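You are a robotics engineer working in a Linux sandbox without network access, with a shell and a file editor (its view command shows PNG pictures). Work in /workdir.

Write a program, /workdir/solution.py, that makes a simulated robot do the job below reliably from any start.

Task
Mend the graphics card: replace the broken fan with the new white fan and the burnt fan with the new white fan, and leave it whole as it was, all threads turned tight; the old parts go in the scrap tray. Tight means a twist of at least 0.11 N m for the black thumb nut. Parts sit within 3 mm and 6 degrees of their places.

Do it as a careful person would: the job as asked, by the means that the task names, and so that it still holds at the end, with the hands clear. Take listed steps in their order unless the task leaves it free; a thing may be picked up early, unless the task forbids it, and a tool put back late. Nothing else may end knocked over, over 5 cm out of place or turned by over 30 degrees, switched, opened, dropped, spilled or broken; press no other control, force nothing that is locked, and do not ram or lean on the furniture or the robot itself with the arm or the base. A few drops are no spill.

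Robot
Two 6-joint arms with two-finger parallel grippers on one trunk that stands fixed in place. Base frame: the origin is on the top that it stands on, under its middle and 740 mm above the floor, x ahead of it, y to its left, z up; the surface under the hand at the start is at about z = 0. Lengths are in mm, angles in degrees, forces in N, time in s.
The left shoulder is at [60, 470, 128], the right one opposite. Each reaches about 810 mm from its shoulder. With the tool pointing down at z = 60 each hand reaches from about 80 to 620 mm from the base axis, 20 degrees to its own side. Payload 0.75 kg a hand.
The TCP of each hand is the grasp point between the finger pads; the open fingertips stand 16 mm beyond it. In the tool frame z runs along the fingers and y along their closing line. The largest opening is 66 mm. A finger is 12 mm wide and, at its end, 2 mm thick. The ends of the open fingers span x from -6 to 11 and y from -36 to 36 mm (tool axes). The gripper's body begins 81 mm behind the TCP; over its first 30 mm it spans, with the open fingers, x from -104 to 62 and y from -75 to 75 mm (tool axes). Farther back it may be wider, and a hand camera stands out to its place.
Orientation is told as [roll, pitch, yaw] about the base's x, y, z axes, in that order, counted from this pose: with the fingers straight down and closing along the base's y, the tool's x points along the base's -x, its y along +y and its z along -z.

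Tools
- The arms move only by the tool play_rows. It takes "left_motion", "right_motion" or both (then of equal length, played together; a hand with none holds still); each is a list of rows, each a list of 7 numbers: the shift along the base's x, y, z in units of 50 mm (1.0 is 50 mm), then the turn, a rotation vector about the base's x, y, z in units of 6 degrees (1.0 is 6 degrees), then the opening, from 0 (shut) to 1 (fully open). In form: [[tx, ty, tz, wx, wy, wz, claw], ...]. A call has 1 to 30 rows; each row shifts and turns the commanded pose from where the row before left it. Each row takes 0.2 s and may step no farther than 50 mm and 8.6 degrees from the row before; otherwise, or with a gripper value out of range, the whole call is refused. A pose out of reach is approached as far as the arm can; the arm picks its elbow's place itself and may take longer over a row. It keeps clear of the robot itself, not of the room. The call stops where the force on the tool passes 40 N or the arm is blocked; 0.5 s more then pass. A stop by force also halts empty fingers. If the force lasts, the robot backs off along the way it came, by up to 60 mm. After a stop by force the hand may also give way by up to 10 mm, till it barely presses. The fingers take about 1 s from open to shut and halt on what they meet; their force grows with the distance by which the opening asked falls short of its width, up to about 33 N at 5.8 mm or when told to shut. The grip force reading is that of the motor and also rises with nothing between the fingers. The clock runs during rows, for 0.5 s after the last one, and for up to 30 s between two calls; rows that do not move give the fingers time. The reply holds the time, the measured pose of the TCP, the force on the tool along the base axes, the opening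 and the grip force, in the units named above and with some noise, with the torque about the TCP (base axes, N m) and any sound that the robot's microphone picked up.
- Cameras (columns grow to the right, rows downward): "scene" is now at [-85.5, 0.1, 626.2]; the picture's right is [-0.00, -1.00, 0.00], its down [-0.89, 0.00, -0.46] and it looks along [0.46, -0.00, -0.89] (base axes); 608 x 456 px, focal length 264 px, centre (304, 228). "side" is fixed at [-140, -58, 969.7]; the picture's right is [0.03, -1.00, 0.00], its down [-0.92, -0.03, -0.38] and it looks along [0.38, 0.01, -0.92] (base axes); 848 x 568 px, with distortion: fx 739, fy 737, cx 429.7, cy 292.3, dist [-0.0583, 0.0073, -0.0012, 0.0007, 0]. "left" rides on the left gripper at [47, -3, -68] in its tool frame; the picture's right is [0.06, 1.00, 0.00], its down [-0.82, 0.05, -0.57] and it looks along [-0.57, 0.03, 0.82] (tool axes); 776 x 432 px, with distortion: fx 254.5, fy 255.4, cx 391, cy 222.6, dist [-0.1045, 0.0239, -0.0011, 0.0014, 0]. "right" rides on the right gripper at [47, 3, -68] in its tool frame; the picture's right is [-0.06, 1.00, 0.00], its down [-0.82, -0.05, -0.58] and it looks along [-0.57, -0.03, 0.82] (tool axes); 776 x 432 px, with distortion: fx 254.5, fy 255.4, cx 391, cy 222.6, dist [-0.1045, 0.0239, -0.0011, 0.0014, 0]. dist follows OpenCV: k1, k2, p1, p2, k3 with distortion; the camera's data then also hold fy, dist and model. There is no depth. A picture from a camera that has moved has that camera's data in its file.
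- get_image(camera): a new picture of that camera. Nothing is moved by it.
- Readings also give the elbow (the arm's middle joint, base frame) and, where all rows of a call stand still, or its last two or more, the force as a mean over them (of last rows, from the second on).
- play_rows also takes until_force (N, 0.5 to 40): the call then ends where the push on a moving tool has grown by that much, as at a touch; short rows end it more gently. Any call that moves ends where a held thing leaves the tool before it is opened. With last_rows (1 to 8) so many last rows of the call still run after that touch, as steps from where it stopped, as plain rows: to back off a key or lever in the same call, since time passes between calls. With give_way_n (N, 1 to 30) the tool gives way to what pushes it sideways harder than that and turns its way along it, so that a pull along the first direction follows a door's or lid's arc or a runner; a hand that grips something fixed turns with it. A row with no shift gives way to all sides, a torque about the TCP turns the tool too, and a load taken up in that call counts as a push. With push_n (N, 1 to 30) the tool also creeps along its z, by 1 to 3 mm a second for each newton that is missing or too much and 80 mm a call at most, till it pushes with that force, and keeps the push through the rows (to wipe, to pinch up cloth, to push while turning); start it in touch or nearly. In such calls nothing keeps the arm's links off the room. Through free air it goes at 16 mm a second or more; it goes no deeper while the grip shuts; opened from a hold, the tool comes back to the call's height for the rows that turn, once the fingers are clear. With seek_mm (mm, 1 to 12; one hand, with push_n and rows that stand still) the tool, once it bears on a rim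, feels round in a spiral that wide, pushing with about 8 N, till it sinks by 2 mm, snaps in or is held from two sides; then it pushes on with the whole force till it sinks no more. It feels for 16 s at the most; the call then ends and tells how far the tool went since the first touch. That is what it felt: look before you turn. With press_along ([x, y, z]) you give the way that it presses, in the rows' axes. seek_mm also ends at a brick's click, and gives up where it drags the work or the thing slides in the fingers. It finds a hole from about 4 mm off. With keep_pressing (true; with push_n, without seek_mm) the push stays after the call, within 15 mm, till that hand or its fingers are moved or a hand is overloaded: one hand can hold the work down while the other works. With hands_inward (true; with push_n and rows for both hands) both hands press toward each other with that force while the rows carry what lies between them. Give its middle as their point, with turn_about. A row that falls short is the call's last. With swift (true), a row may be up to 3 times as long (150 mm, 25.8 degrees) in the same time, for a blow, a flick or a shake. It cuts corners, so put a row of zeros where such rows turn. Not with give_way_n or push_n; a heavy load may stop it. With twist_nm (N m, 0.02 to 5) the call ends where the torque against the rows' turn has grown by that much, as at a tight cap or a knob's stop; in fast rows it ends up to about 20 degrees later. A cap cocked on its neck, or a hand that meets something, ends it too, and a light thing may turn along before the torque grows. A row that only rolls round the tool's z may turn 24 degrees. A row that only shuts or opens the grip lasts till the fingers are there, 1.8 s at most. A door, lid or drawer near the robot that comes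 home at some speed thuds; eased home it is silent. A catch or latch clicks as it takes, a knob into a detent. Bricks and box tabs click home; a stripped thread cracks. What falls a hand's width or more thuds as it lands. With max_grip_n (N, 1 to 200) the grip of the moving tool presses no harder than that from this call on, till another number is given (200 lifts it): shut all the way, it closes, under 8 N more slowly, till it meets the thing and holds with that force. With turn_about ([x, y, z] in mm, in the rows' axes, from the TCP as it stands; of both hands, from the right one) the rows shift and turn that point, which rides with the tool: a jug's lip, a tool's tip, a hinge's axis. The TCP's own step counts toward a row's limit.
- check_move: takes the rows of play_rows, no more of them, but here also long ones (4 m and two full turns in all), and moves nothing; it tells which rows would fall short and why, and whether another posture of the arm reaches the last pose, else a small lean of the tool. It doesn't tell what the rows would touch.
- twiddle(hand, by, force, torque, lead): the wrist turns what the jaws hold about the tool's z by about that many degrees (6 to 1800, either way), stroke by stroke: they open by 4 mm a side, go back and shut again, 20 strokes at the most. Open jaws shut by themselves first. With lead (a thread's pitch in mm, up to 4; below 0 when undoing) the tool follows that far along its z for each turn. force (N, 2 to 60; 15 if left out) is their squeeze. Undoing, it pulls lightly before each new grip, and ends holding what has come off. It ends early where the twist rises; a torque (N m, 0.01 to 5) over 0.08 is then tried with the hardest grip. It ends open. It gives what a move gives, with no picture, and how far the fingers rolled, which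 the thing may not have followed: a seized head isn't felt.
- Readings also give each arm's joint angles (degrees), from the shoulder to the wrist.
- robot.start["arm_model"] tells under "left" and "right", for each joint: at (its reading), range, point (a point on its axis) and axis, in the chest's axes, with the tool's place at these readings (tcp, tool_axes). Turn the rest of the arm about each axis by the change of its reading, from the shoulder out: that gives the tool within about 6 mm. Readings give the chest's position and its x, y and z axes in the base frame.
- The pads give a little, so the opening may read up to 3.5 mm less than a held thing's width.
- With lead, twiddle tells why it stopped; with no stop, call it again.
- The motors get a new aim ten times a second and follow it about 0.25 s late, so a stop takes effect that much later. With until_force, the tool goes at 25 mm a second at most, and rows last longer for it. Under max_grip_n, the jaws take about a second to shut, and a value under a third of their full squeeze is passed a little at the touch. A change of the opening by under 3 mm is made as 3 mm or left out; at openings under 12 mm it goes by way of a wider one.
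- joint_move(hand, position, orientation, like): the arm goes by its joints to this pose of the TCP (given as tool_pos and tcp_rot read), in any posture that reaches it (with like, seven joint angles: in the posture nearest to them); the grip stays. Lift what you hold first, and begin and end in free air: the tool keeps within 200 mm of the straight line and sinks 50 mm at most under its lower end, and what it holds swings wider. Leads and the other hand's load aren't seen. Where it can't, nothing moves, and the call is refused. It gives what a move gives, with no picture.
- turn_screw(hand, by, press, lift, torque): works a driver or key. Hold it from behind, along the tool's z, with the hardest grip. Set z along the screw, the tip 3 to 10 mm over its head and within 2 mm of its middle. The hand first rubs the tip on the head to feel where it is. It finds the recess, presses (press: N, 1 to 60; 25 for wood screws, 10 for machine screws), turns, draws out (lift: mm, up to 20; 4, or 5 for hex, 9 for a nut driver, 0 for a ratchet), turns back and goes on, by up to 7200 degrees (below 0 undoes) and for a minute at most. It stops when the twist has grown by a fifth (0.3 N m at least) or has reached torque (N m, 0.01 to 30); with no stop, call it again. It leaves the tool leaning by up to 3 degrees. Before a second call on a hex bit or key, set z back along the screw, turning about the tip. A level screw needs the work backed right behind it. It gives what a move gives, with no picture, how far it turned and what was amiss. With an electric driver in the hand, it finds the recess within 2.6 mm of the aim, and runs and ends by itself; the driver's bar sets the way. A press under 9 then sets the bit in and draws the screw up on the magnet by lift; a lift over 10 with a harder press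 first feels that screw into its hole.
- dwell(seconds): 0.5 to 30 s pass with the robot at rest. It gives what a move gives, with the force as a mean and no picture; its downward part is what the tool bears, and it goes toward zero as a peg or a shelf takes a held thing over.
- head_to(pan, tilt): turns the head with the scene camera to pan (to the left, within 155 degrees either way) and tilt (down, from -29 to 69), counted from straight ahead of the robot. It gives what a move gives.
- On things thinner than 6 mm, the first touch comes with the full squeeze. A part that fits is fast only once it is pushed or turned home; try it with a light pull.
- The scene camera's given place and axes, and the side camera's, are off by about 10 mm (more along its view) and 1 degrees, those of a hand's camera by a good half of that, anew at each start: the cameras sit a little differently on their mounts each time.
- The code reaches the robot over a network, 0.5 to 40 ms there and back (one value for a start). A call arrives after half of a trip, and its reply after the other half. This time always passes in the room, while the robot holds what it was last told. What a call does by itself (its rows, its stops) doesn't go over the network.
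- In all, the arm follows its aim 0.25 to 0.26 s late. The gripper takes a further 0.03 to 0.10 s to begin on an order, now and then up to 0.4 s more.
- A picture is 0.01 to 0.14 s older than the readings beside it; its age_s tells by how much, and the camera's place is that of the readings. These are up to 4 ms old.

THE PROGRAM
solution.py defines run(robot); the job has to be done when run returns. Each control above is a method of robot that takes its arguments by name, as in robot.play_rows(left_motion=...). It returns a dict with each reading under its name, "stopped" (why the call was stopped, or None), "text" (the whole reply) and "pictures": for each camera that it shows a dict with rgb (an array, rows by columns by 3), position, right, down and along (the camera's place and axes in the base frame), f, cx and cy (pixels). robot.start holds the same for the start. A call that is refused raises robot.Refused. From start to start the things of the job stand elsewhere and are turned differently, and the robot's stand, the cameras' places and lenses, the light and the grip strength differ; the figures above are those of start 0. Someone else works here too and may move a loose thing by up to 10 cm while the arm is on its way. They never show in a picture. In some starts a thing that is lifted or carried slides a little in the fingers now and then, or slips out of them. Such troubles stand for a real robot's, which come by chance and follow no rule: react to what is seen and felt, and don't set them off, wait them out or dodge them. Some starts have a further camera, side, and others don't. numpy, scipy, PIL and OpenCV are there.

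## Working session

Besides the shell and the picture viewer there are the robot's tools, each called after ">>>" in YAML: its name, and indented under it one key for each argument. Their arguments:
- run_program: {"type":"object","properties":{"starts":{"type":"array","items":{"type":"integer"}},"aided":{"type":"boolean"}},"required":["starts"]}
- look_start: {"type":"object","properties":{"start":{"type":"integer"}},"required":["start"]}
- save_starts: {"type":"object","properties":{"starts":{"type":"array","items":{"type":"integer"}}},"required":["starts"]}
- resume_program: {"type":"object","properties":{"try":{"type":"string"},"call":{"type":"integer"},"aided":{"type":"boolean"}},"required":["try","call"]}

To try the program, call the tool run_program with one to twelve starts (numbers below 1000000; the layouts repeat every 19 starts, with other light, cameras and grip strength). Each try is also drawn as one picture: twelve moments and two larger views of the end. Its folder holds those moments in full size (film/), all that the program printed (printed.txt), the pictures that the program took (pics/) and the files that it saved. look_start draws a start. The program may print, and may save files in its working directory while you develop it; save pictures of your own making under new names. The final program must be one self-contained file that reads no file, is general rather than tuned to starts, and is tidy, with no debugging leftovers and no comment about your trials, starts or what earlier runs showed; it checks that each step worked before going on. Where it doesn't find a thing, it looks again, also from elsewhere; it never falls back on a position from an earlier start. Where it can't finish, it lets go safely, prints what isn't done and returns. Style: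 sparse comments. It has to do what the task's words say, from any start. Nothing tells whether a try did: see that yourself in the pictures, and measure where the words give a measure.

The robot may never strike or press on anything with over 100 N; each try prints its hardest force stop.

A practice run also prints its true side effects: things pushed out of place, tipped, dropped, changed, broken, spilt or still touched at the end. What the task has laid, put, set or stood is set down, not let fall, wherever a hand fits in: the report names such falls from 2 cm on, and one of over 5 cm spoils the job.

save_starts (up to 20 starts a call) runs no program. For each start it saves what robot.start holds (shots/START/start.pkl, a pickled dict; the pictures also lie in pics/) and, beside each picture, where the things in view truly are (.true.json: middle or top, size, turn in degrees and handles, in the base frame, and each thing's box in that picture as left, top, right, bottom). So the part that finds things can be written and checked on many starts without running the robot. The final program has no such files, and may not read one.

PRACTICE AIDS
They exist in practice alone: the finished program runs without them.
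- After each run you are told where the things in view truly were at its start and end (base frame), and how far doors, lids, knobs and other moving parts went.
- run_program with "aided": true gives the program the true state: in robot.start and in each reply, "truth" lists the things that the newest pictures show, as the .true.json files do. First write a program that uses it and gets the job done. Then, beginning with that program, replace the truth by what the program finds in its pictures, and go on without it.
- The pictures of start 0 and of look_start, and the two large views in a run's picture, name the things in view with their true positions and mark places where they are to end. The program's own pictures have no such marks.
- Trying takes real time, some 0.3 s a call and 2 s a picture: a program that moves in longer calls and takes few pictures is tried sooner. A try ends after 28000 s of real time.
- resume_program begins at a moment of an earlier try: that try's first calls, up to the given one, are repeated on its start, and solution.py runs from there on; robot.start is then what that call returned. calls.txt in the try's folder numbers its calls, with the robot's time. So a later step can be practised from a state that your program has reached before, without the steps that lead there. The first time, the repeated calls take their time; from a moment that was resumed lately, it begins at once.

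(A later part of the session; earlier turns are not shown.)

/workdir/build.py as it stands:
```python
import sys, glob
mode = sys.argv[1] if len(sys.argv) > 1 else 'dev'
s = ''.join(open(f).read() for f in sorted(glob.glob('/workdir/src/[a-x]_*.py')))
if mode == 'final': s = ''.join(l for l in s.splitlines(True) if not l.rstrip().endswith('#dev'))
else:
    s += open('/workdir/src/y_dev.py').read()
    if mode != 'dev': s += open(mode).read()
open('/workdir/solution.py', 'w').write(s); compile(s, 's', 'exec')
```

>>> run_program:
  starts: [84,103,122,124,143,115]
  aided: true

```text
start 84: the program ran to its end; ended at 781 s after 645 calls; force stops 0; side effects: none; picture: runs/096_start84/film.png
truly, at the start (base frame, mm): clamped graphics card middle [223.0, 162.0, 36.0], turned -81.0 degrees; white fan middle [239.0, 488.0, 10.0], turned -27.0 degrees; white fan middle [223.0, 162.0, 54.0], turned -81.0 degrees; white fan middle [226.0, 404.0, 10.0], turned -90.0 degrees; red shroud middle [223.0, 162.0, 59.0], turned -81.0 degrees; black thumb nut middle [208.0, 260.0, 72.0], turned -81.0 degrees; black thumb nut middle [238.0, 64.0, 72.0], turned -81.0 degrees; broken fan middle [214.0, 219.0, 54.0], turned -81.0 degrees; burnt fan middle [232.0, 105.0, 54.0], turned -81.0 degrees; vga scrap top [249.0, -144.0, 4.0], turned -79.0 degrees; scrap tray middle [249.0, -144.0, 14.0], turned -79.0 degrees; graphics card leaflet middle [488.0, 141.0, 133.0], turned -102.0 degrees; spares tray middle [226.0, 446.0, 6.0], turned -90.0 degrees
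truly, at the end (base frame, mm): clamped graphics card middle [223.0, 162.0, 36.0], turned -81.0 degrees; white fan middle [232.0, 105.0, 54.0], turned -81.0 degrees; white fan middle [223.0, 162.0, 54.0], turned -81.0 degrees; white fan middle [214.0, 219.0, 54.0], turned -81.0 degrees; red shroud middle [222.0, 163.0, 59.0], turned -81.0 degrees; black thumb nut middle [208.0, 260.0, 72.0], turned -53.0 degrees; black thumb nut middle [238.0, 64.0, 72.0], turned -32.0 degrees; broken fan middle [243.0, -110.0, 10.0], turned -79.0 degrees; burnt fan middle [258.0, -181.0, 10.0], turned -80.0 degrees; vga scrap top [249.0, -143.0, 4.0], turned -79.0 degrees; yellow cloth middle [293.0, -487.0, 18.0], its own corners [[178.0, -502.0, 2.0], [280.0, -482.0, 1.0], [345.0, -409.0, 6.0], [255.0, -539.0, 2.0]], 22% lying open; spares tray middle [227.0, 446.0, 6.0], turned -91.0 degrees; graphics card leaflet middle [488.0, 141.0, 133.0], turned -102.0 degrees; scrap tray middle [249.0, -143.0, 14.0], turned -79.0 degrees; orange staff t-shirt middle [327.0, 797.0, 48.0], its own corners (two of the hem, then the upper outer ends) [[336.0, 703.0, 8.0], [308.0, 807.0, 6.0], [457.0, 717.0, 16.0], [268.0, 728.0, 5.0]], the middle of its top edge [360.0, 908.0, 8.0], 12% lying open; wash basket middle [350.0, 805.0, 35.0], turned -90.0 degrees
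The graphics card is mended.

start 103: the program ran to its end; ended at 850 s after 687 calls; force stops 0; side effects: none; picture: runs/096_start103/film.png
truly, at the start (base frame, mm): clamped graphics card middle [223.0, 162.0, 36.0], turned -81.0 degrees; white fan middle [239.0, 488.0, 10.0], turned -27.0 degrees; white fan middle [223.0, 162.0, 54.0], turned -81.0 degrees; white fan middle [226.0, 404.0, 10.0], turned -90.0 degrees; red shroud middle [223.0, 162.0, 59.0], turned -81.0 degrees; black thumb nut middle [208.0, 260.0, 72.0], turned -81.0 degrees; black thumb nut middle [238.0, 64.0, 72.0], turned -81.0 degrees; broken fan middle [214.0, 219.0, 54.0], turned -81.0 degrees; burnt fan middle [232.0, 105.0, 54.0], turned -81.0 degrees; vga scrap top [249.0, -144.0, 4.0], turned -79.0 degrees; scrap tray middle [249.0, -144.0, 14.0], turned -79.0 degrees; graphics card leaflet middle [488.0, 141.0, 133.0], turned -102.0 degrees; spares tray middle [226.0, 446.0, 6.0], turned -90.0 degrees
truly, at the end (base frame, mm): clamped graphics card middle [222.0, 162.0, 36.0], turned -82.0 degrees; white fan middle [214.0, 220.0, 54.0], turned -82.0 degrees; white fan middle [222.0, 163.0, 54.0], turned -82.0 degrees; white fan middle [231.0, 105.0, 54.0], turned -82.0 degrees; red shroud middle [222.0, 162.0, 59.0], turned -82.0 degrees; black thumb nut middle [208.0, 260.0, 72.0], turned 152.0 degrees; black thumb nut middle [236.0, 65.0, 72.0], turned -168.0 degrees; broken fan middle [245.0, -112.0, 10.0], turned -79.0 degrees; burnt fan middle [254.0, -182.0, 10.0], turned -79.0 degrees; vga scrap top [249.0, -144.0, 4.0], turned -79.0 degrees; yellow cloth middle [293.0, -487.0, 18.0], its own corners [[178.0, -502.0, 2.0], [280.0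, -482.0, 1.0], [345.0, -409.0, 6.0], [255.0, -539.0, 2.0]], 22% lying open; spares tray middle [227.0, 446.0, 6.0], turned -91.0 degrees; graphics card leaflet middle [488.0, 141.0, 133.0], turned -102.0 degrees; scrap tray middle [249.0, -144.0, 14.0], turned -79.0 degrees; orange staff t-shirt middle [327.0, 797.0, 48.0], its own corners (two of the hem, then the upper outer ends) [[336.0, 703.0, 8.0], [308.0, 807.0, 6.0], [457.0, 717.0, 16.0], [268.0, 728.0, 5.0]], the middle of its top edge [360.0, 908.0, 8.0], 12% lying open; wash basket middle [350.0, 805.0, 35.0], turned -90.0 degrees
take_off_shroud: the shroud slipped out of the fingers
put_on_nut: the thumb nut is not to be seen
The graphics card is mended.

start 122: the program ran to its end; ended at 791 s after 650 calls; force stops 0; side effects: none; picture: runs/096_start122/film.png
truly, at the start (base frame, mm): clamped graphics card middle [223.0, 162.0, 36.0], turned -81.0 degrees; white fan middle [239.0, 488.0, 10.0], turned -27.0 degrees; white fan middle [223.0, 162.0, 54.0], turned -81.0 degrees; white fan middle [226.0, 404.0, 10.0], turned -90.0 degrees; red shroud middle [223.0, 162.0, 59.0], turned -81.0 degrees; black thumb nut middle [208.0, 260.0, 72.0], turned -81.0 degrees; black thumb nut middle [238.0, 64.0, 72.0], turned -81.0 degrees; broken fan middle [214.0, 219.0, 54.0], turned -81.0 degrees; burnt fan middle [232.0, 105.0, 54.0], turned -81.0 degrees; vga scrap top [249.0, -144.0, 4.0], turned -79.0 degrees; yellow cloth middle [293.0, -487.0, 18.0], its own corners [[178.0, -502.0, 2.0], [280.0, -482.0, 1.0], [345.0, -409.0, 6.0], [255.0, -539.0, 2.0]], 22% lying open; spares tray middle [226.0, 446.0, 6.0], turned -90.0 degrees; graphics card leaflet middle [488.0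, 141.0, 133.0], turned -102.0 degrees; scrap tray middle [249.0, -144.0, 14.0], turned -79.0 degrees; orange staff t-shirt middle [327.0, 797.0, 48.0], its own corners (two of the hem, then the upper outer ends) [[336.0, 703.0, 8.0], [308.0, 807.0, 6.0], [457.0, 717.0, 16.0], [268.0, 728.0, 5.0]], the middle of its top edge [360.0, 908.0, 8.0], 12% lying open; wash basket middle [350.0, 805.0, 35.0], turned -90.0 degrees
truly, at the end (base frame, mm): clamped graphics card middle [223.0, 162.0, 36.0], turned -81.0 degrees; white fan middle [215.0, 219.0, 54.0], turned -81.0 degrees; white fan middle [223.0, 162.0, 54.0], turned -81.0 degrees; white fan middle [232.0, 105.0, 54.0], turned -81.0 degrees; red shroud middle [223.0, 162.0, 59.0], turned -82.0 degrees; black thumb nut middle [208.0, 260.0, 72.0], turned -39.0 degrees; black thumb nut middle [238.0, 64.0, 72.0], turned -25.0 degrees; broken fan middle [245.0, -108.0, 10.0], turned -79.0 degrees; burnt fan middle [256.0, -181.0, 10.0], turned -79.0 degrees; vga scrap top [249.0, -143.0, 4.0], turned -79.0 degrees; yellow cloth middle [293.0, -487.0, 18.0], its own corners [[178.0, -502.0, 2.0], [280.0, -482.0, 1.0], [345.0, -409.0, 6.0], [255.0, -539.0, 2.0]], 22% lying open; spares tray middle [226.0, 446.0, 6.0], turned -90.0 degrees; graphics card leaflet middle [488.0, 141.0, 133.0], turned -102.0 degrees; scrap tray middle [249.0, -143.0, 14.0], turned -79.0 degrees; orange staff t-shirt middle [327.0, 797.0, 48.0], its own corners (two of the hem, then the upper outer ends) [[336.0, 703.0, 8.0], [308.0, 807.0, 6.0], [457.0, 717.0, 16.0], [268.0, 728.0, 5.0]], the middle of its top edge [360.0, 908.0, 8.0], 12% lying open; wash basket middle [350.0, 805.0, 35.0], turned -90.0 degrees
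The graphics card is mended.

start 124: the program ran to its end; ended at 926 s after 694 calls; force stops 0; side effects: none; picture: runs/096_start124/film.png
truly, at the start (base frame, mm): clamped graphics card middle [170.0, 123.0, 36.0], turned -103.0 degrees; white fan middle [254.0, 428.0, 10.0], turned 154.0 degrees; white fan middle [170.0, 123.0, 54.0], turned -103.0 degrees; white fan middle [201.0, 365.0, 10.0], turned -120.0 degrees; red shroud middle [170.0, 123.0, 59.0], turned -103.0 degrees; black thumb nut middle [194.0, 219.0, 72.0], turned -103.0 degrees; black thumb nut middle [147.0, 27.0, 72.0], turned -103.0 degrees; broken fan middle [184.0, 179.0, 54.0], turned -103.0 degrees; burnt fan middle [157.0, 67.0, 54.0], turned -103.0 degrees; vga scrap top [234.0, -152.0, 4.0], turned -57.0 degrees; yellow cloth middle [293.0, -487.0, 18.0], its own corners [[178.0, -502.0, 2.0], [280.0, -482.0, 1.0], [345.0, -409.0, 6.0], [255.0, -539.0, 2.0]], 22% lying open; graphics card leaflet middle [465.0, 155.0, 133.0], turned -83.0 degrees; spares tray middle [222.0, 401.0, 6.0], turned -120.0 degrees; scrap tray middle [234.0, -152.0, 14.0], turned -57.0 degrees
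truly, at the end (base frame, mm): clamped graphics card middle [170.0, 123.0, 36.0], turned -103.0 degrees; white fan middle [184.0, 179.0, 54.0], turned -103.0 degrees; white fan middle [170.0, 123.0, 54.0], turned -103.0 degrees; white fan middle [157.0, 66.0, 54.0], turned -104.0 degrees; red shroud middle [171.0, 124.0, 59.0], turned 77.0 degrees; black thumb nut middle [193.0, 219.0, 72.0], turned -80.0 degrees; black thumb nut middle [147.0, 27.0, 72.0], turned -51.0 degrees; broken fan middle [215.0, -122.0, 10.0], turned -57.0 degrees; burnt fan middle [255.0, -184.0, 10.0], turned -57.0 degrees; vga scrap top [234.0, -152.0, 4.0], turned -57.0 degrees; yellow cloth middle [293.0, -487.0, 18.0], its own corners [[178.0, -502.0, 2.0], [280.0, -482.0, 1.0], [345.0, -409.0, 6.0], [255.0, -539.0, 2.0]], 22% lying open; spares tray middle [222.0, 401.0, 6.0], turned -120.0 degrees; graphics card leaflet middle [465.0, 155.0, 133.0], turned -83.0 degrees; scrap tray middle [234.0, -152.0, 14.0], turned -57.0 degrees; orange staff t-shirt middle [327.0, 797.0, 48.0], its own corners (two of the hem, then the upper outer ends) [[336.0, 703.0, 8.0], [308.0, 807.0, 6.0], [457.0, 717.0, 16.0], [268.0, 728.0, 5.0]], the middle of its top edge [360.0, 908.0, 8.0], 12% lying open; wash basket middle [350.0, 805.0, 35.0], turned -90.0 degrees
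take_off_shroud: the shroud slipped out of the fingers
The graphics card is mended.

start 143: the program ran to its end; ended at 823 s after 664 calls; force stops 0; side effects: none; picture: runs/096_start143/film.png
truly, at the start (base frame, mm): clamped graphics card middle [170.0, 123.0, 36.0], turned -103.0 degrees; white fan middle [254.0, 428.0, 10.0], turned 154.0 degrees; white fan middle [170.0, 123.0, 54.0], turned -103.0 degrees; white fan middle [201.0, 365.0, 10.0], turned -120.0 degrees; red shroud middle [170.0, 123.0, 59.0], turned -103.0 degrees; black thumb nut middle [194.0, 219.0, 72.0], turned -103.0 degrees; black thumb nut middle [147.0, 27.0, 72.0], turned -103.0 degrees; broken fan middle [184.0, 179.0, 54.0], turned -103.0 degrees; burnt fan middle [157.0, 67.0, 54.0], turned -103.0 degrees; vga scrap top [234.0, -152.0, 4.0], turned -57.0 degrees; scrap tray middle [234.0, -152.0, 14.0], turned -57.0 degrees; graphics card leaflet middle [465.0, 155.0, 133.0], turned -83.0 degrees; spares tray middle [222.0, 401.0, 6.0], turned -120.0 degrees; hard drive middle [855.0, 244.0, 273.0], turned -87.0 degrees; hard drive middle [855.0, 244.0, 299.0], turned -89.0 degrees
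truly, at the end (base frame, mm): clamped graphics card middle [170.0, 123.0, 36.0], turned -104.0 degrees; white fan middle [184.0, 179.0, 54.0], turned -104.0 degrees; white fan middle [170.0, 123.0, 54.0], turned -104.0 degrees; white fan middle [157.0, 66.0, 54.0], turned -104.0 degrees; red shroud middle [171.0, 122.0, 59.0], turned -104.0 degrees; black thumb nut middle [194.0, 219.0, 72.0], turned -86.0 degrees; black thumb nut middle [147.0, 27.0, 72.0], turned -80.0 degrees; broken fan middle [217.0, -123.0, 10.0], turned -57.0 degrees; burnt fan middle [257.0, -183.0, 10.0], turned -57.0 degrees; vga scrap top [234.0, -152.0, 4.0], turned -57.0 degrees; yellow cloth middle [293.0, -487.0, 18.0], its own corners [[178.0, -502.0, 2.0], [280.0, -482.0, 1.0], [345.0, -409.0, 6.0], [255.0, -539.0, 2.0]], 22% lying open; spares tray middle [222.0, 401.0, 6.0], turned -120.0 degrees; graphics card leaflet middle [465.0, 155.0, 133.0], turned -83.0 degrees; scrap tray middle [234.0, -152.0, 14.0], turned -57.0 degrees; orange staff t-shirt middle [327.0, 797.0, 48.0], its own corners (two of the hem, then the upper outer ends) [[336.0, 703.0, 8.0], [308.0, 807.0, 6.0], [457.0, 717.0, 16.0], [268.0, 728.0, 5.0]], the middle of its top edge [360.0, 908.0, 8.0], 12% lying open; wash basket middle [350.0, 805.0, 35.0], turned -90.0 degrees
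The graphics card is mended.

start 115: the program ran to its end; ended at 770 s after 631 calls; force stops 0; side effects: none; picture: runs/096_start115/film.png
truly, at the start (base frame, mm): clamped graphics card middle [255.0, 57.0, 36.0], turned -89.0 degrees; white fan middle [224.0, 405.0, 10.0], turned -110.0 degrees; white fan middle [255.0, 57.0, 54.0], turned -89.0 degrees; white fan middle [195.0, 326.0, 10.0], turned -110.0 degrees; red shroud middle [255.0, 57.0, 59.0], turned -89.0 degrees; black thumb nut middle [254.0, 156.0, 72.0], turned -89.0 degrees; black thumb nut middle [256.0, -42.0, 72.0], turned -89.0 degrees; broken fan middle [255.0, 115.0, 54.0], turned -89.0 degrees; burnt fan middle [256.0, -1.0, 54.0], turned -89.0 degrees; vga scrap top [244.0, -255.0, 4.0], turned -79.0 degrees; graphics card leaflet middle [488.0, 120.0, 133.0], turned -76.0 degrees; scrap tray middle [244.0, -255.0, 14.0], turned -79.0 degrees; spares tray middle [209.0, 365.0, 6.0], turned -110.0 degrees
truly, at the end (base frame, mm): clamped graphics card middle [255.0, 57.0, 36.0], turned -89.0 degrees; white fan middle [255.0, 114.0, 54.0], turned -89.0 degrees; white fan middle [255.0, 57.0, 54.0], turned -89.0 degrees; white fan middle [256.0, -2.0, 54.0], turned -90.0 degrees; red shroud middle [255.0, 56.0, 59.0], turned -90.0 degrees; black thumb nut middle [254.0, 156.0, 72.0], turned -118.0 degrees; black thumb nut middle [256.0, -42.0, 72.0], turned 4.0 degrees; broken fan middle [236.0, -214.0, 10.0], turned -79.0 degrees; burnt fan middle [248.0, -292.0, 10.0], turned -80.0 degrees; vga scrap top [244.0, -255.0, 4.0], turned -79.0 degrees; yellow cloth middle [293.0, -587.0, 18.0], its own corners [[178.0, -602.0, 2.0], [280.0, -582.0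, 1.0], [345.0, -509.0, 6.0], [255.0, -639.0, 2.0]], 22% lying open; spares tray middle [209.0, 365.0, 6.0], turned -110.0 degrees; scrap tray middle [244.0, -255.0, 14.0], turned -79.0 degrees; orange staff t-shirt middle [327.0, 697.0, 48.0], its own corners (two of the hem, then the upper outer ends) [[336.0, 603.0, 8.0], [308.0, 707.0, 6.0], [457.0, 617.0, 16.0], [268.0, 628.0, 5.0]], the middle of its top edge [360.0, 808.0, 8.0], 12% lying open; wash basket middle [350.0, 705.0, 35.0], turned -90.0 degrees; graphics card leaflet middle [488.0, 120.0, 133.0], turned -76.0 degrees
The graphics card is mended.
```

```bash
cd /workdir; for s in 103 115; do echo == $s; awk '/STEP put_on_nut/{c++} c>=1' runs/096_start$s/dev.txt | grep -vE "follow|settle|call " | cut -c1-170 | head -64; done
```

```text
== 103
STEP put_on_nut thumb nut t 522.2
   plan 0 left yaw 0 pitch 0 [0. 0.]
   FELL SHORT [-0.04 -0.27 -1.92  0.07  1.1  -0.14]
   look #71 left thumb nut [(0.86, [-1.0, 2.0, 0.0, 0.0])] [(56, 1.0, 0.4), (56, 1.0, 0.4)] off [ 0.1  0.2  0.4 -0.8  1.3 -2.2] T [  -7.2  186.6    1.7 -103.2    0. ]
   plan 0 left yaw 0 pitch 0 [0. 0.]
   NOT SEEN    look #72 left thumb nut [(0.0, [0.0, 0.0, 0.0, 0.0])] [(0, 0.0, 2.3), (0, 0.0, 2.3)]
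PRINT put_on_nut: the thumb nut is not to be seen
STEP put_on_nut thumb nut t 529.4
   plan 3 left yaw -30 pitch 0 [0. 0.]
   NOT SEEN    look #73 left thumb nut [] []
   candidates thumb nut [(0.93, [38.0, 105.0]), (0.79, [-10.0, 241.0]), (0.33, [28.0, 46.0]), (0.22, [-8.0, 54.0]), (0.09, [-63.0, 289.0])]
   look #75 left thumb nut [(0.88, [2.0, 1.0, 0.0, 0.0])] [(56, 1.0, 0.4), (56, 1.0, 0.4)] off [ 0.   0.3  0.5 -0.8  1.4 -2.2] T [  37.6  103.     2.1 -103.2    0. ]
   plan 16 left yaw 165 pitch 0 [0. 0.]
   look #76 left thumb nut [(1.36, [2.0, 0.0, 0.0, 0.0])] [(64, 1.0, 0.3), (64, 1.0, 0.3)] off [-0.  -0.1  0.6 -0.6  1.  -2.2] T [  36.5   99.1    1.7 -103.2    0. ]
   look #77 left graphics card [(0.84, [-2.0, 0.0, 0.0, 0.0])] [(94, 1.0, 0.2)] off [ 0.1  0.1  0.2 -0.7  1.  -2.2] T [219.2 163.1  -0.  -81.2   0. ]
   look #78 left graphics card [(0.76, [-2.0, 0.0, 0.0, 0.0])] [(96, 1.0, 0.2)] off [ 0.1  0.1  0.4 -0.5  1.  -2.2] T [218.8 163.   -0.  -81.1   0. ]
   inspect thumb nut [0] 41 0.98 [-0.13 -0.07  0.9  -0.01 -0.83  0.  ]
   over [ 0.94 -0.49  6.97 -0.77  1.93  0.28]
   over [ 1.06 -1.74  4.89 -0.72  1.62  0.08]
   over [ 0.95  0.51  6.7   2.15  1.29 -0.04]
   over [ 1.24 -0.03  0.59  2.48  0.4  -0.13]
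   pull 0.02 4.5 -6
   pulled 0.09 -0.09
   twist 2180 0.1 0.1
   twist 2184 0.12 0.1
   twist 2188 0.2 0.1
   twist 2192 0.22 0.1
STEP put_on_nut thumb nut t 682.7
   plan 0 left yaw 0 pitch 0 [0. 0.]
   look #82 left thumb nut [(0.8, [-1.0, 1.0, 0.0, 0.0])] [(56, 1.0, 0.4), (56, 1.0, 0.4)] off [ 0.1  0.4  0.8 -0.5  1.1 -2.2] T [ -11.9  243.7    0.8 -107.6    0. ]
   plan 0 left yaw 0 pitch 0 [0. 0.]
   look #83 left thumb nut [(0.81, [-5.0, 1.0, 0.0, 0.0])] [(60, 0.94, 0.3), (60, 0.94, 0.3)] off [ 0.1  0.4  0.8 -0.3  1.4 -2.2] T [ -11.6  246.5    0.4 -107.6    0. ]
   look #84 left graphics card [(0.83, [0.0, 0.0, 0.0, 0.0])] [(104, 0.98, 0.1)] off [ 0.1  0.   0.4 -0.6  1.3 -2.2] T [218.2 164.7  -0.  -81.3   0. ]
   look #85 left graphics card [(0.8, [0.0, 0.0, 0.0, 0.0])] [(74, 0.96, 0.2)] off [ 0.1  0.   0.4 -0.6  1.2 -2.3] T [218.3 163.5  -0.  -81.3   0. ]
   inspect thumb nut [0] 42 1.0 [-0.9   0.01  2.83 -0.02  2.2   0.  ]
   over [-0.74 -0.09  7.34 -0.1  -1.01  0.05]
   over [ 0.2  -0.13  4.84 -0.09 -1.11  0.04]
   over [-0.64 -0.79  7.13 -0.29 -1.21  0.03]
   over [-1.15 -0.26  3.96 -0.31 -0.81 -0.07]
   over [-2.1   0.14  6.46 -0.21 -0.81  0.04]
   over [-1.06  0.2   2.37 -0.33 -0.61 -0.37]
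   pull 0.07 7.7 -5
   pulled 0.4 0.66
   twist 2160 0.08 0.09
   twist 2320 0.12 0.09
   twist 2324 0.13 0.09
   twist 2328 0.2 0.09
   twist 2332 0.23 0.09
STEP leave t 846.1
PRINT The graphics card is mended.
== 115
STEP put_on_nut thumb nut t 508.1
   plan 0 left yaw 0 pitch 0 [0. 0.]
   look #67 left thumb nut [(1.18, [1.0, 2.0, 0.0, 0.0])] [(45, 0.82, 0.4), (45, 0.82, 0.4)] off [-0.2  0.2 -0.1  1.6 -0.9  2.8] T [ 36.9 147.   -0.1 -94.4   0. ]
   plan 0 left yaw 0 pitch 0 [0. 0.]
   look #68 left thumb nut [(1.17, [1.0, -0.0, 0.0, 0.0])] [(52, 0.83, 0.3), (52, 0.83, 0.3)] off [-0.2  0.4 -0.2  1.6 -0.8  2.8] T [ 36.8 148.3   0.6 -94.4   0. ]
   look #69 left graphics card [(0.84, [0.0, 0.0, 0.0, 0.0])] [(90, 1.0, 0.2)] off [-0.2  0.3 -0.1  1.8 -1.2  2.8] T [255.2  51.2   0.  -90.5   0. ]
   look #70 left graphics card [(0.8, [-2.0, -0.0, 0.0, 0.0])] [(102, 1.0, 0.2)] off [-0.2  0.3 -0.1  1.7 -1.1  2.8] T [255.4  51.3   0.  -90.5   0. ]
   inspect thumb nut [0] 30 0.68 [-0.36  0.05  1.29 -0.01  0.72  0.  ]
   over [-1.08  0.12  6.49  0.98 -0.39  0.12]
   over [-0.82  0.15  2.55  0.8  -0.07  0.03]
   pull 0.0 6.4 -11
   pulled 0.01 0.07
   twist 2260 0.16 0.09
   twist 2264 0.2 0.09
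STEP put_on_nut thumb nut t 639.3
   plan 0 right yaw 0 pitch 0 [0. 0.]
   look #74 right thumb nut [(1.04, [0.0, 5.0, 0.0, 0.0])] [(55, 0.98, 0.3), (55, 0.98, 0.3)] off [-0.4  0.2 -0.2  5.8 -0.9 -2.6] T [133.9 -52.8   0.1  79.6   0. ]
   plan 0 right yaw 0 pitch 0 [0. 0.]
   look #75 right thumb nut [(1.35, [0.0, -2.0, 0.0, 0.0])] [(50, 0.89, 0.3), (50, 0.89, 0.3)] off [-0.3  0.3 -0.2  5.6 -0.7 -2.7] T [134.7 -54.3   0.1  79.6   0. ]
   look #76 right graphics card [(0.84, [-10.0, -2.0, 0.0, 0.0])] [(95, 1.0, 0.2)] off [-0.7 -0.2  0.2  5.2 -1.2 -2.6] T [252.3  63.2   0.  -89.6   0. ]
   look #77 right graphics card [(0.85, [2.0, 0.0, 0.0, 0.0])] [(114, 1.0, 0.1)] off [-0.7 -0.2  0.2  4.9 -1.3 -2.5] T [252.7  63.4   0.  -89.7   0. ]
   inspect thumb nut [0] 29 0.66 [-0.58 -0.12  1.6   0.02  1.07 -0.  ]
   over [-1.16  0.28  5.92 -0.88 -0.03 -0.16]
   over [-0.33 -1.13  0.54 -0.7   0.14  0.01]
   pull -0.04 8.3 -8
   pulled -0.2 0.08
   twist 2140 0.17 0.09
   twist 2144 0.25 0.09
STEP leave t 766.2
PRINT The graphics card is mended.
```

```bash
cd /workdir && awk '/STEP take_off_shroud/{c++} /STEP scrap_fan/{exit} c>=1' runs/096_start124/dev.txt | grep -vE "settle|call " | cut -c1-230 | head -40;  awk '/STEP put_on_shroud/{c++} /STEP put_on_nut/{exit} c>=1' runs/096_start124/dev.txt | grep -E "plan|look" | cut -c1-200
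```

```text
STEP take_off_shroud t 263.2
   plan 3 left yaw 0 pitch 0 [3. 0.]
   look #28 left graphics card [(0.89, [0.0, 0.0, 0.0, 0.0])] [(147, 0.99, 0.1)] off [-0.2 -0.5  0.6  3.   0.4 -0.9] T [ 161.2  120.3    0.  -104.     0. ]
   plan 3 left yaw 0 pitch 0 [3. 0.]
   look #29 left graphics card [(0.86, [-2.0, 0.0, 0.0, 0.0])] [(143, 1.0, 0.1)] off [-0.1 -0.5  0.6  3.   0.5 -0.9] T [ 161.1  120.5    0.  -104.     0. ]
   TEXT 281.1 stopped in row 5 (left hand): the held thing left the tool; the commanded pose is now the measured one
PRINT take_off_shroud: the shroud slipped out of the fingers
   FELL SHORT [-0.21 -0.62 -0.45 -0.1  -0.04 -0.27]
STEP take_off_shroud t 283.7
   look #30 left shroud OVERTrue [(0.91, [8.0, -8.0, 0.0, -2.0]), (0.73, [4.0, -8.0, 12.0, 0.0])] [(157, 1.0, 0.2), (157, 1.0, 0.2)] off [-0.1 -0.5  0.6  3.   0.5 -0.9] T [  77.4  157.2   -0.1 -104.     0. ]
   look #30 left shroud [(0.91, [8.0, -8.0, 0.0, -2.0]), (0.73, [4.0, -8.0, 12.0, 0.0])] [(138, 0.88, 0.4), (135, 0.87, 0.3)] off [-0.1 -0.5  0.6  3.   0.6 -0.9] T [  77.9  160.1   -0.1 -104.     0.1]
   look #31 left shroud OVERTrue [(0.89, [-2.0, 0.0, -0.0, 0.0])] [(153, 1.0, 0.2)] off [-0.1 -0.5  0.6  3.   0.5 -0.9] T [  77.3  157.2   -0.1 -103.9    0. ]
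   plan 302 left yaw 0 pitch 0 [3. 0.]
   plan 302 left yaw 0 pitch 0 [3. 0.]
   plan 302 left yaw 0 pitch 0 [3. 0.]
   plan 635 left yaw 0 pitch 3 [-88.   0.]
   plan 1 left yaw 0 pitch 0 [3. 0.]
   plan 316 left yaw 0 pitch 3 [-28.   0.]
   plan 38 left yaw 0 pitch 6 [-85.   0.]
   plan 630 left yaw 180 pitch 33 [96. -0.]
   plan 11 left yaw 0 pitch 0 [-27.   0.]
   plan 33 left yaw 0 pitch 0 [-87.   0.]
   plan 2 left yaw 0 pitch 0 [3. 0.]
   draw [-29.12   7.22   0.  ] [  3.    0.   18.8   0.  180.    0. ]
   look #32 left shroud [(0.9, [-4.0, 6.0, 0.0, 0.0]), (0.77, [-8.0, 6.0, 12.0, 0.0])] [(140, 0.91, 0.2), (139, 0.91, 0.3)] off [-0.  -0.5  0.6  3.   0.5 -0.9] T [  55.2  163.7   -1.8 -103.7    9.3]
   look #32 left shroud OVERTrue [(0.9, [-4.0, 6.0, 0.0, 0.0]), (0.77, [-8.0, 6.0, 12.0, 0.0])] [(155, 1.0, 0.2), (155, 1.0, 0.3)] off [-0.1 -0.6  0.6  3.   0.5 -0.9] T [  54.4  163.1   -0.3 -103.6    0. ]
   plan 1 left yaw 0 pitch 0 [3. 0.]
   look #33 left shroud OVERTrue [(0.83, [-6.0, -0.0, 0.0, 0.0])] [(144, 1.0, 0.1)] off [ 0.  -0.6  0.6  2.8  0.6 -0.9] T [  54.9  163.3   -0.4 -103.6    0.1]
   inspect shroud [0] 116 0.91 [-0.18  0.12 -0.46 -0.07  0.14 -0.17]
   look #35 right shroud OVERTrue [(0.89, [0.0, -14.0, 0.0, 0.0]), (0.69, [-8.0, -12.0, 12.0, 0.0])] [(153, 0.86, 0.3), (153, 0.86, 0.3)] off [ 0.3 -0.1 -0.1 -0.4  0.5 -0. ] T [211.8 -11.6 246.4  98.1  89.9]
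   look #35 right shroud [(0.89, [0.0, -14.0, 0.0, 0.0]), (0.69, [-8.0, -12.0, 12.0, 0.0])] [(165, 0.96, 0.2), (165, 0.96, 0.2)] off [ 0.1 -0.2 -0.  -0.2  0.4 -0. ] T [214.7  -9.9 245.3  90.2  90. ]
   look #36 right shroud [(0.88, [0.0, 0.0, 0.0, 0.0])] [(166, 0.99, 0.2)] off [ 0.3  0.3 -0.4  0.1  0.6 -0.1] T [214.7  -8.  246.1  90.4  89.8]
   spot shroud right 46 [  60. -196.] -90
   inspect shroud [0] 149 1.0 [-0.5  -0.07 -0.17 -0.32  0.03  0.63]
   FORCE 391.2 [0.7, -13.1, 24.2]
   put shroud [ 0.37 -0.11 -1.11 -0.52  0.07  0.19]
   plan 12 right yaw 0 pitch 12 [-0.  0.]
   look #74 right graphics card [(0.96, [-2.0, 9.0, 0.0, 0.0])] [(107, 0.96, 0.2)] off [ 0.  -0.4  0.2 -0.2  0.5 -0. ] T [ 169.6  121.2    0.  -104.2    0. ]
   look #75 right graphics card [(0.93, [0.0, 1.0, 0.0, 0.0])] [(111, 0.96, 0.1)] off [ 0.1 -0.3  0.1 -0.2  0.5  0. ] T [ 169.8  121.2    0.  -104.2    0. ]
   look #76 right shroud [(0.92, [-2.0, 0.0, 0.0, 0.0])] [(149, 0.99, 0.1)] off [ 0.  -0.4  0.1 -0.1  0.4 -0. ] T [  59.7 -196.9    0.    90.2    0. ]
   plan 62 right yaw 0 pitch 12 [-0.  0.]
   look #77 right shroud [(0.89, [-2.0, -2.0, -0.0, 0.0])] [(135, 1.0, 0.1)] off [ 0.3 -0.3  0.  -0.3  0.6  0.1] T [  60.5 -197.1    0.1   90.3    0.1]
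```

```bash
cd /workdir && python3 build.py final && wc solution.py && grep -nE 'dev|FITS|VERBOSE|open\(|pickle|truth' solution.py; awk 'length>130' solution.py | wc -l; diff final_b.py solution.py; python3 -m pyflakes solution.py 2>&1 | head
```

```text
 1780 10460 83007 solution.py
0
27c27
< SEAT_Z, SHROUD_Z, NUT_Z, THREAD_Z = 48., 54., 63., 68.4
---
> SEAT_Z, SHROUD_Z, NUT_Z, THREAD_Z, STUD_TOP = 48., 54., 63., 68.4, 73.
1224c1224
<         points = apply(tool, [[x, side * y, z] for side in (-1, 1) for xs, y, z in (
---
>         hand = np.array([[x, side * y, z] for side in (-1, 1) for xs, y, z in (
1226a1227
>         points, body = apply(tool, hand), hand[:, 2] < -80
1232c1233
<         hit = points[:, 2] < -1
---
>         hit = (points[:, 2] < -1) | body & inside(self.card.T, 112, 32, STUD_TOP + 5)
python3.13: No module named pyflakes
```

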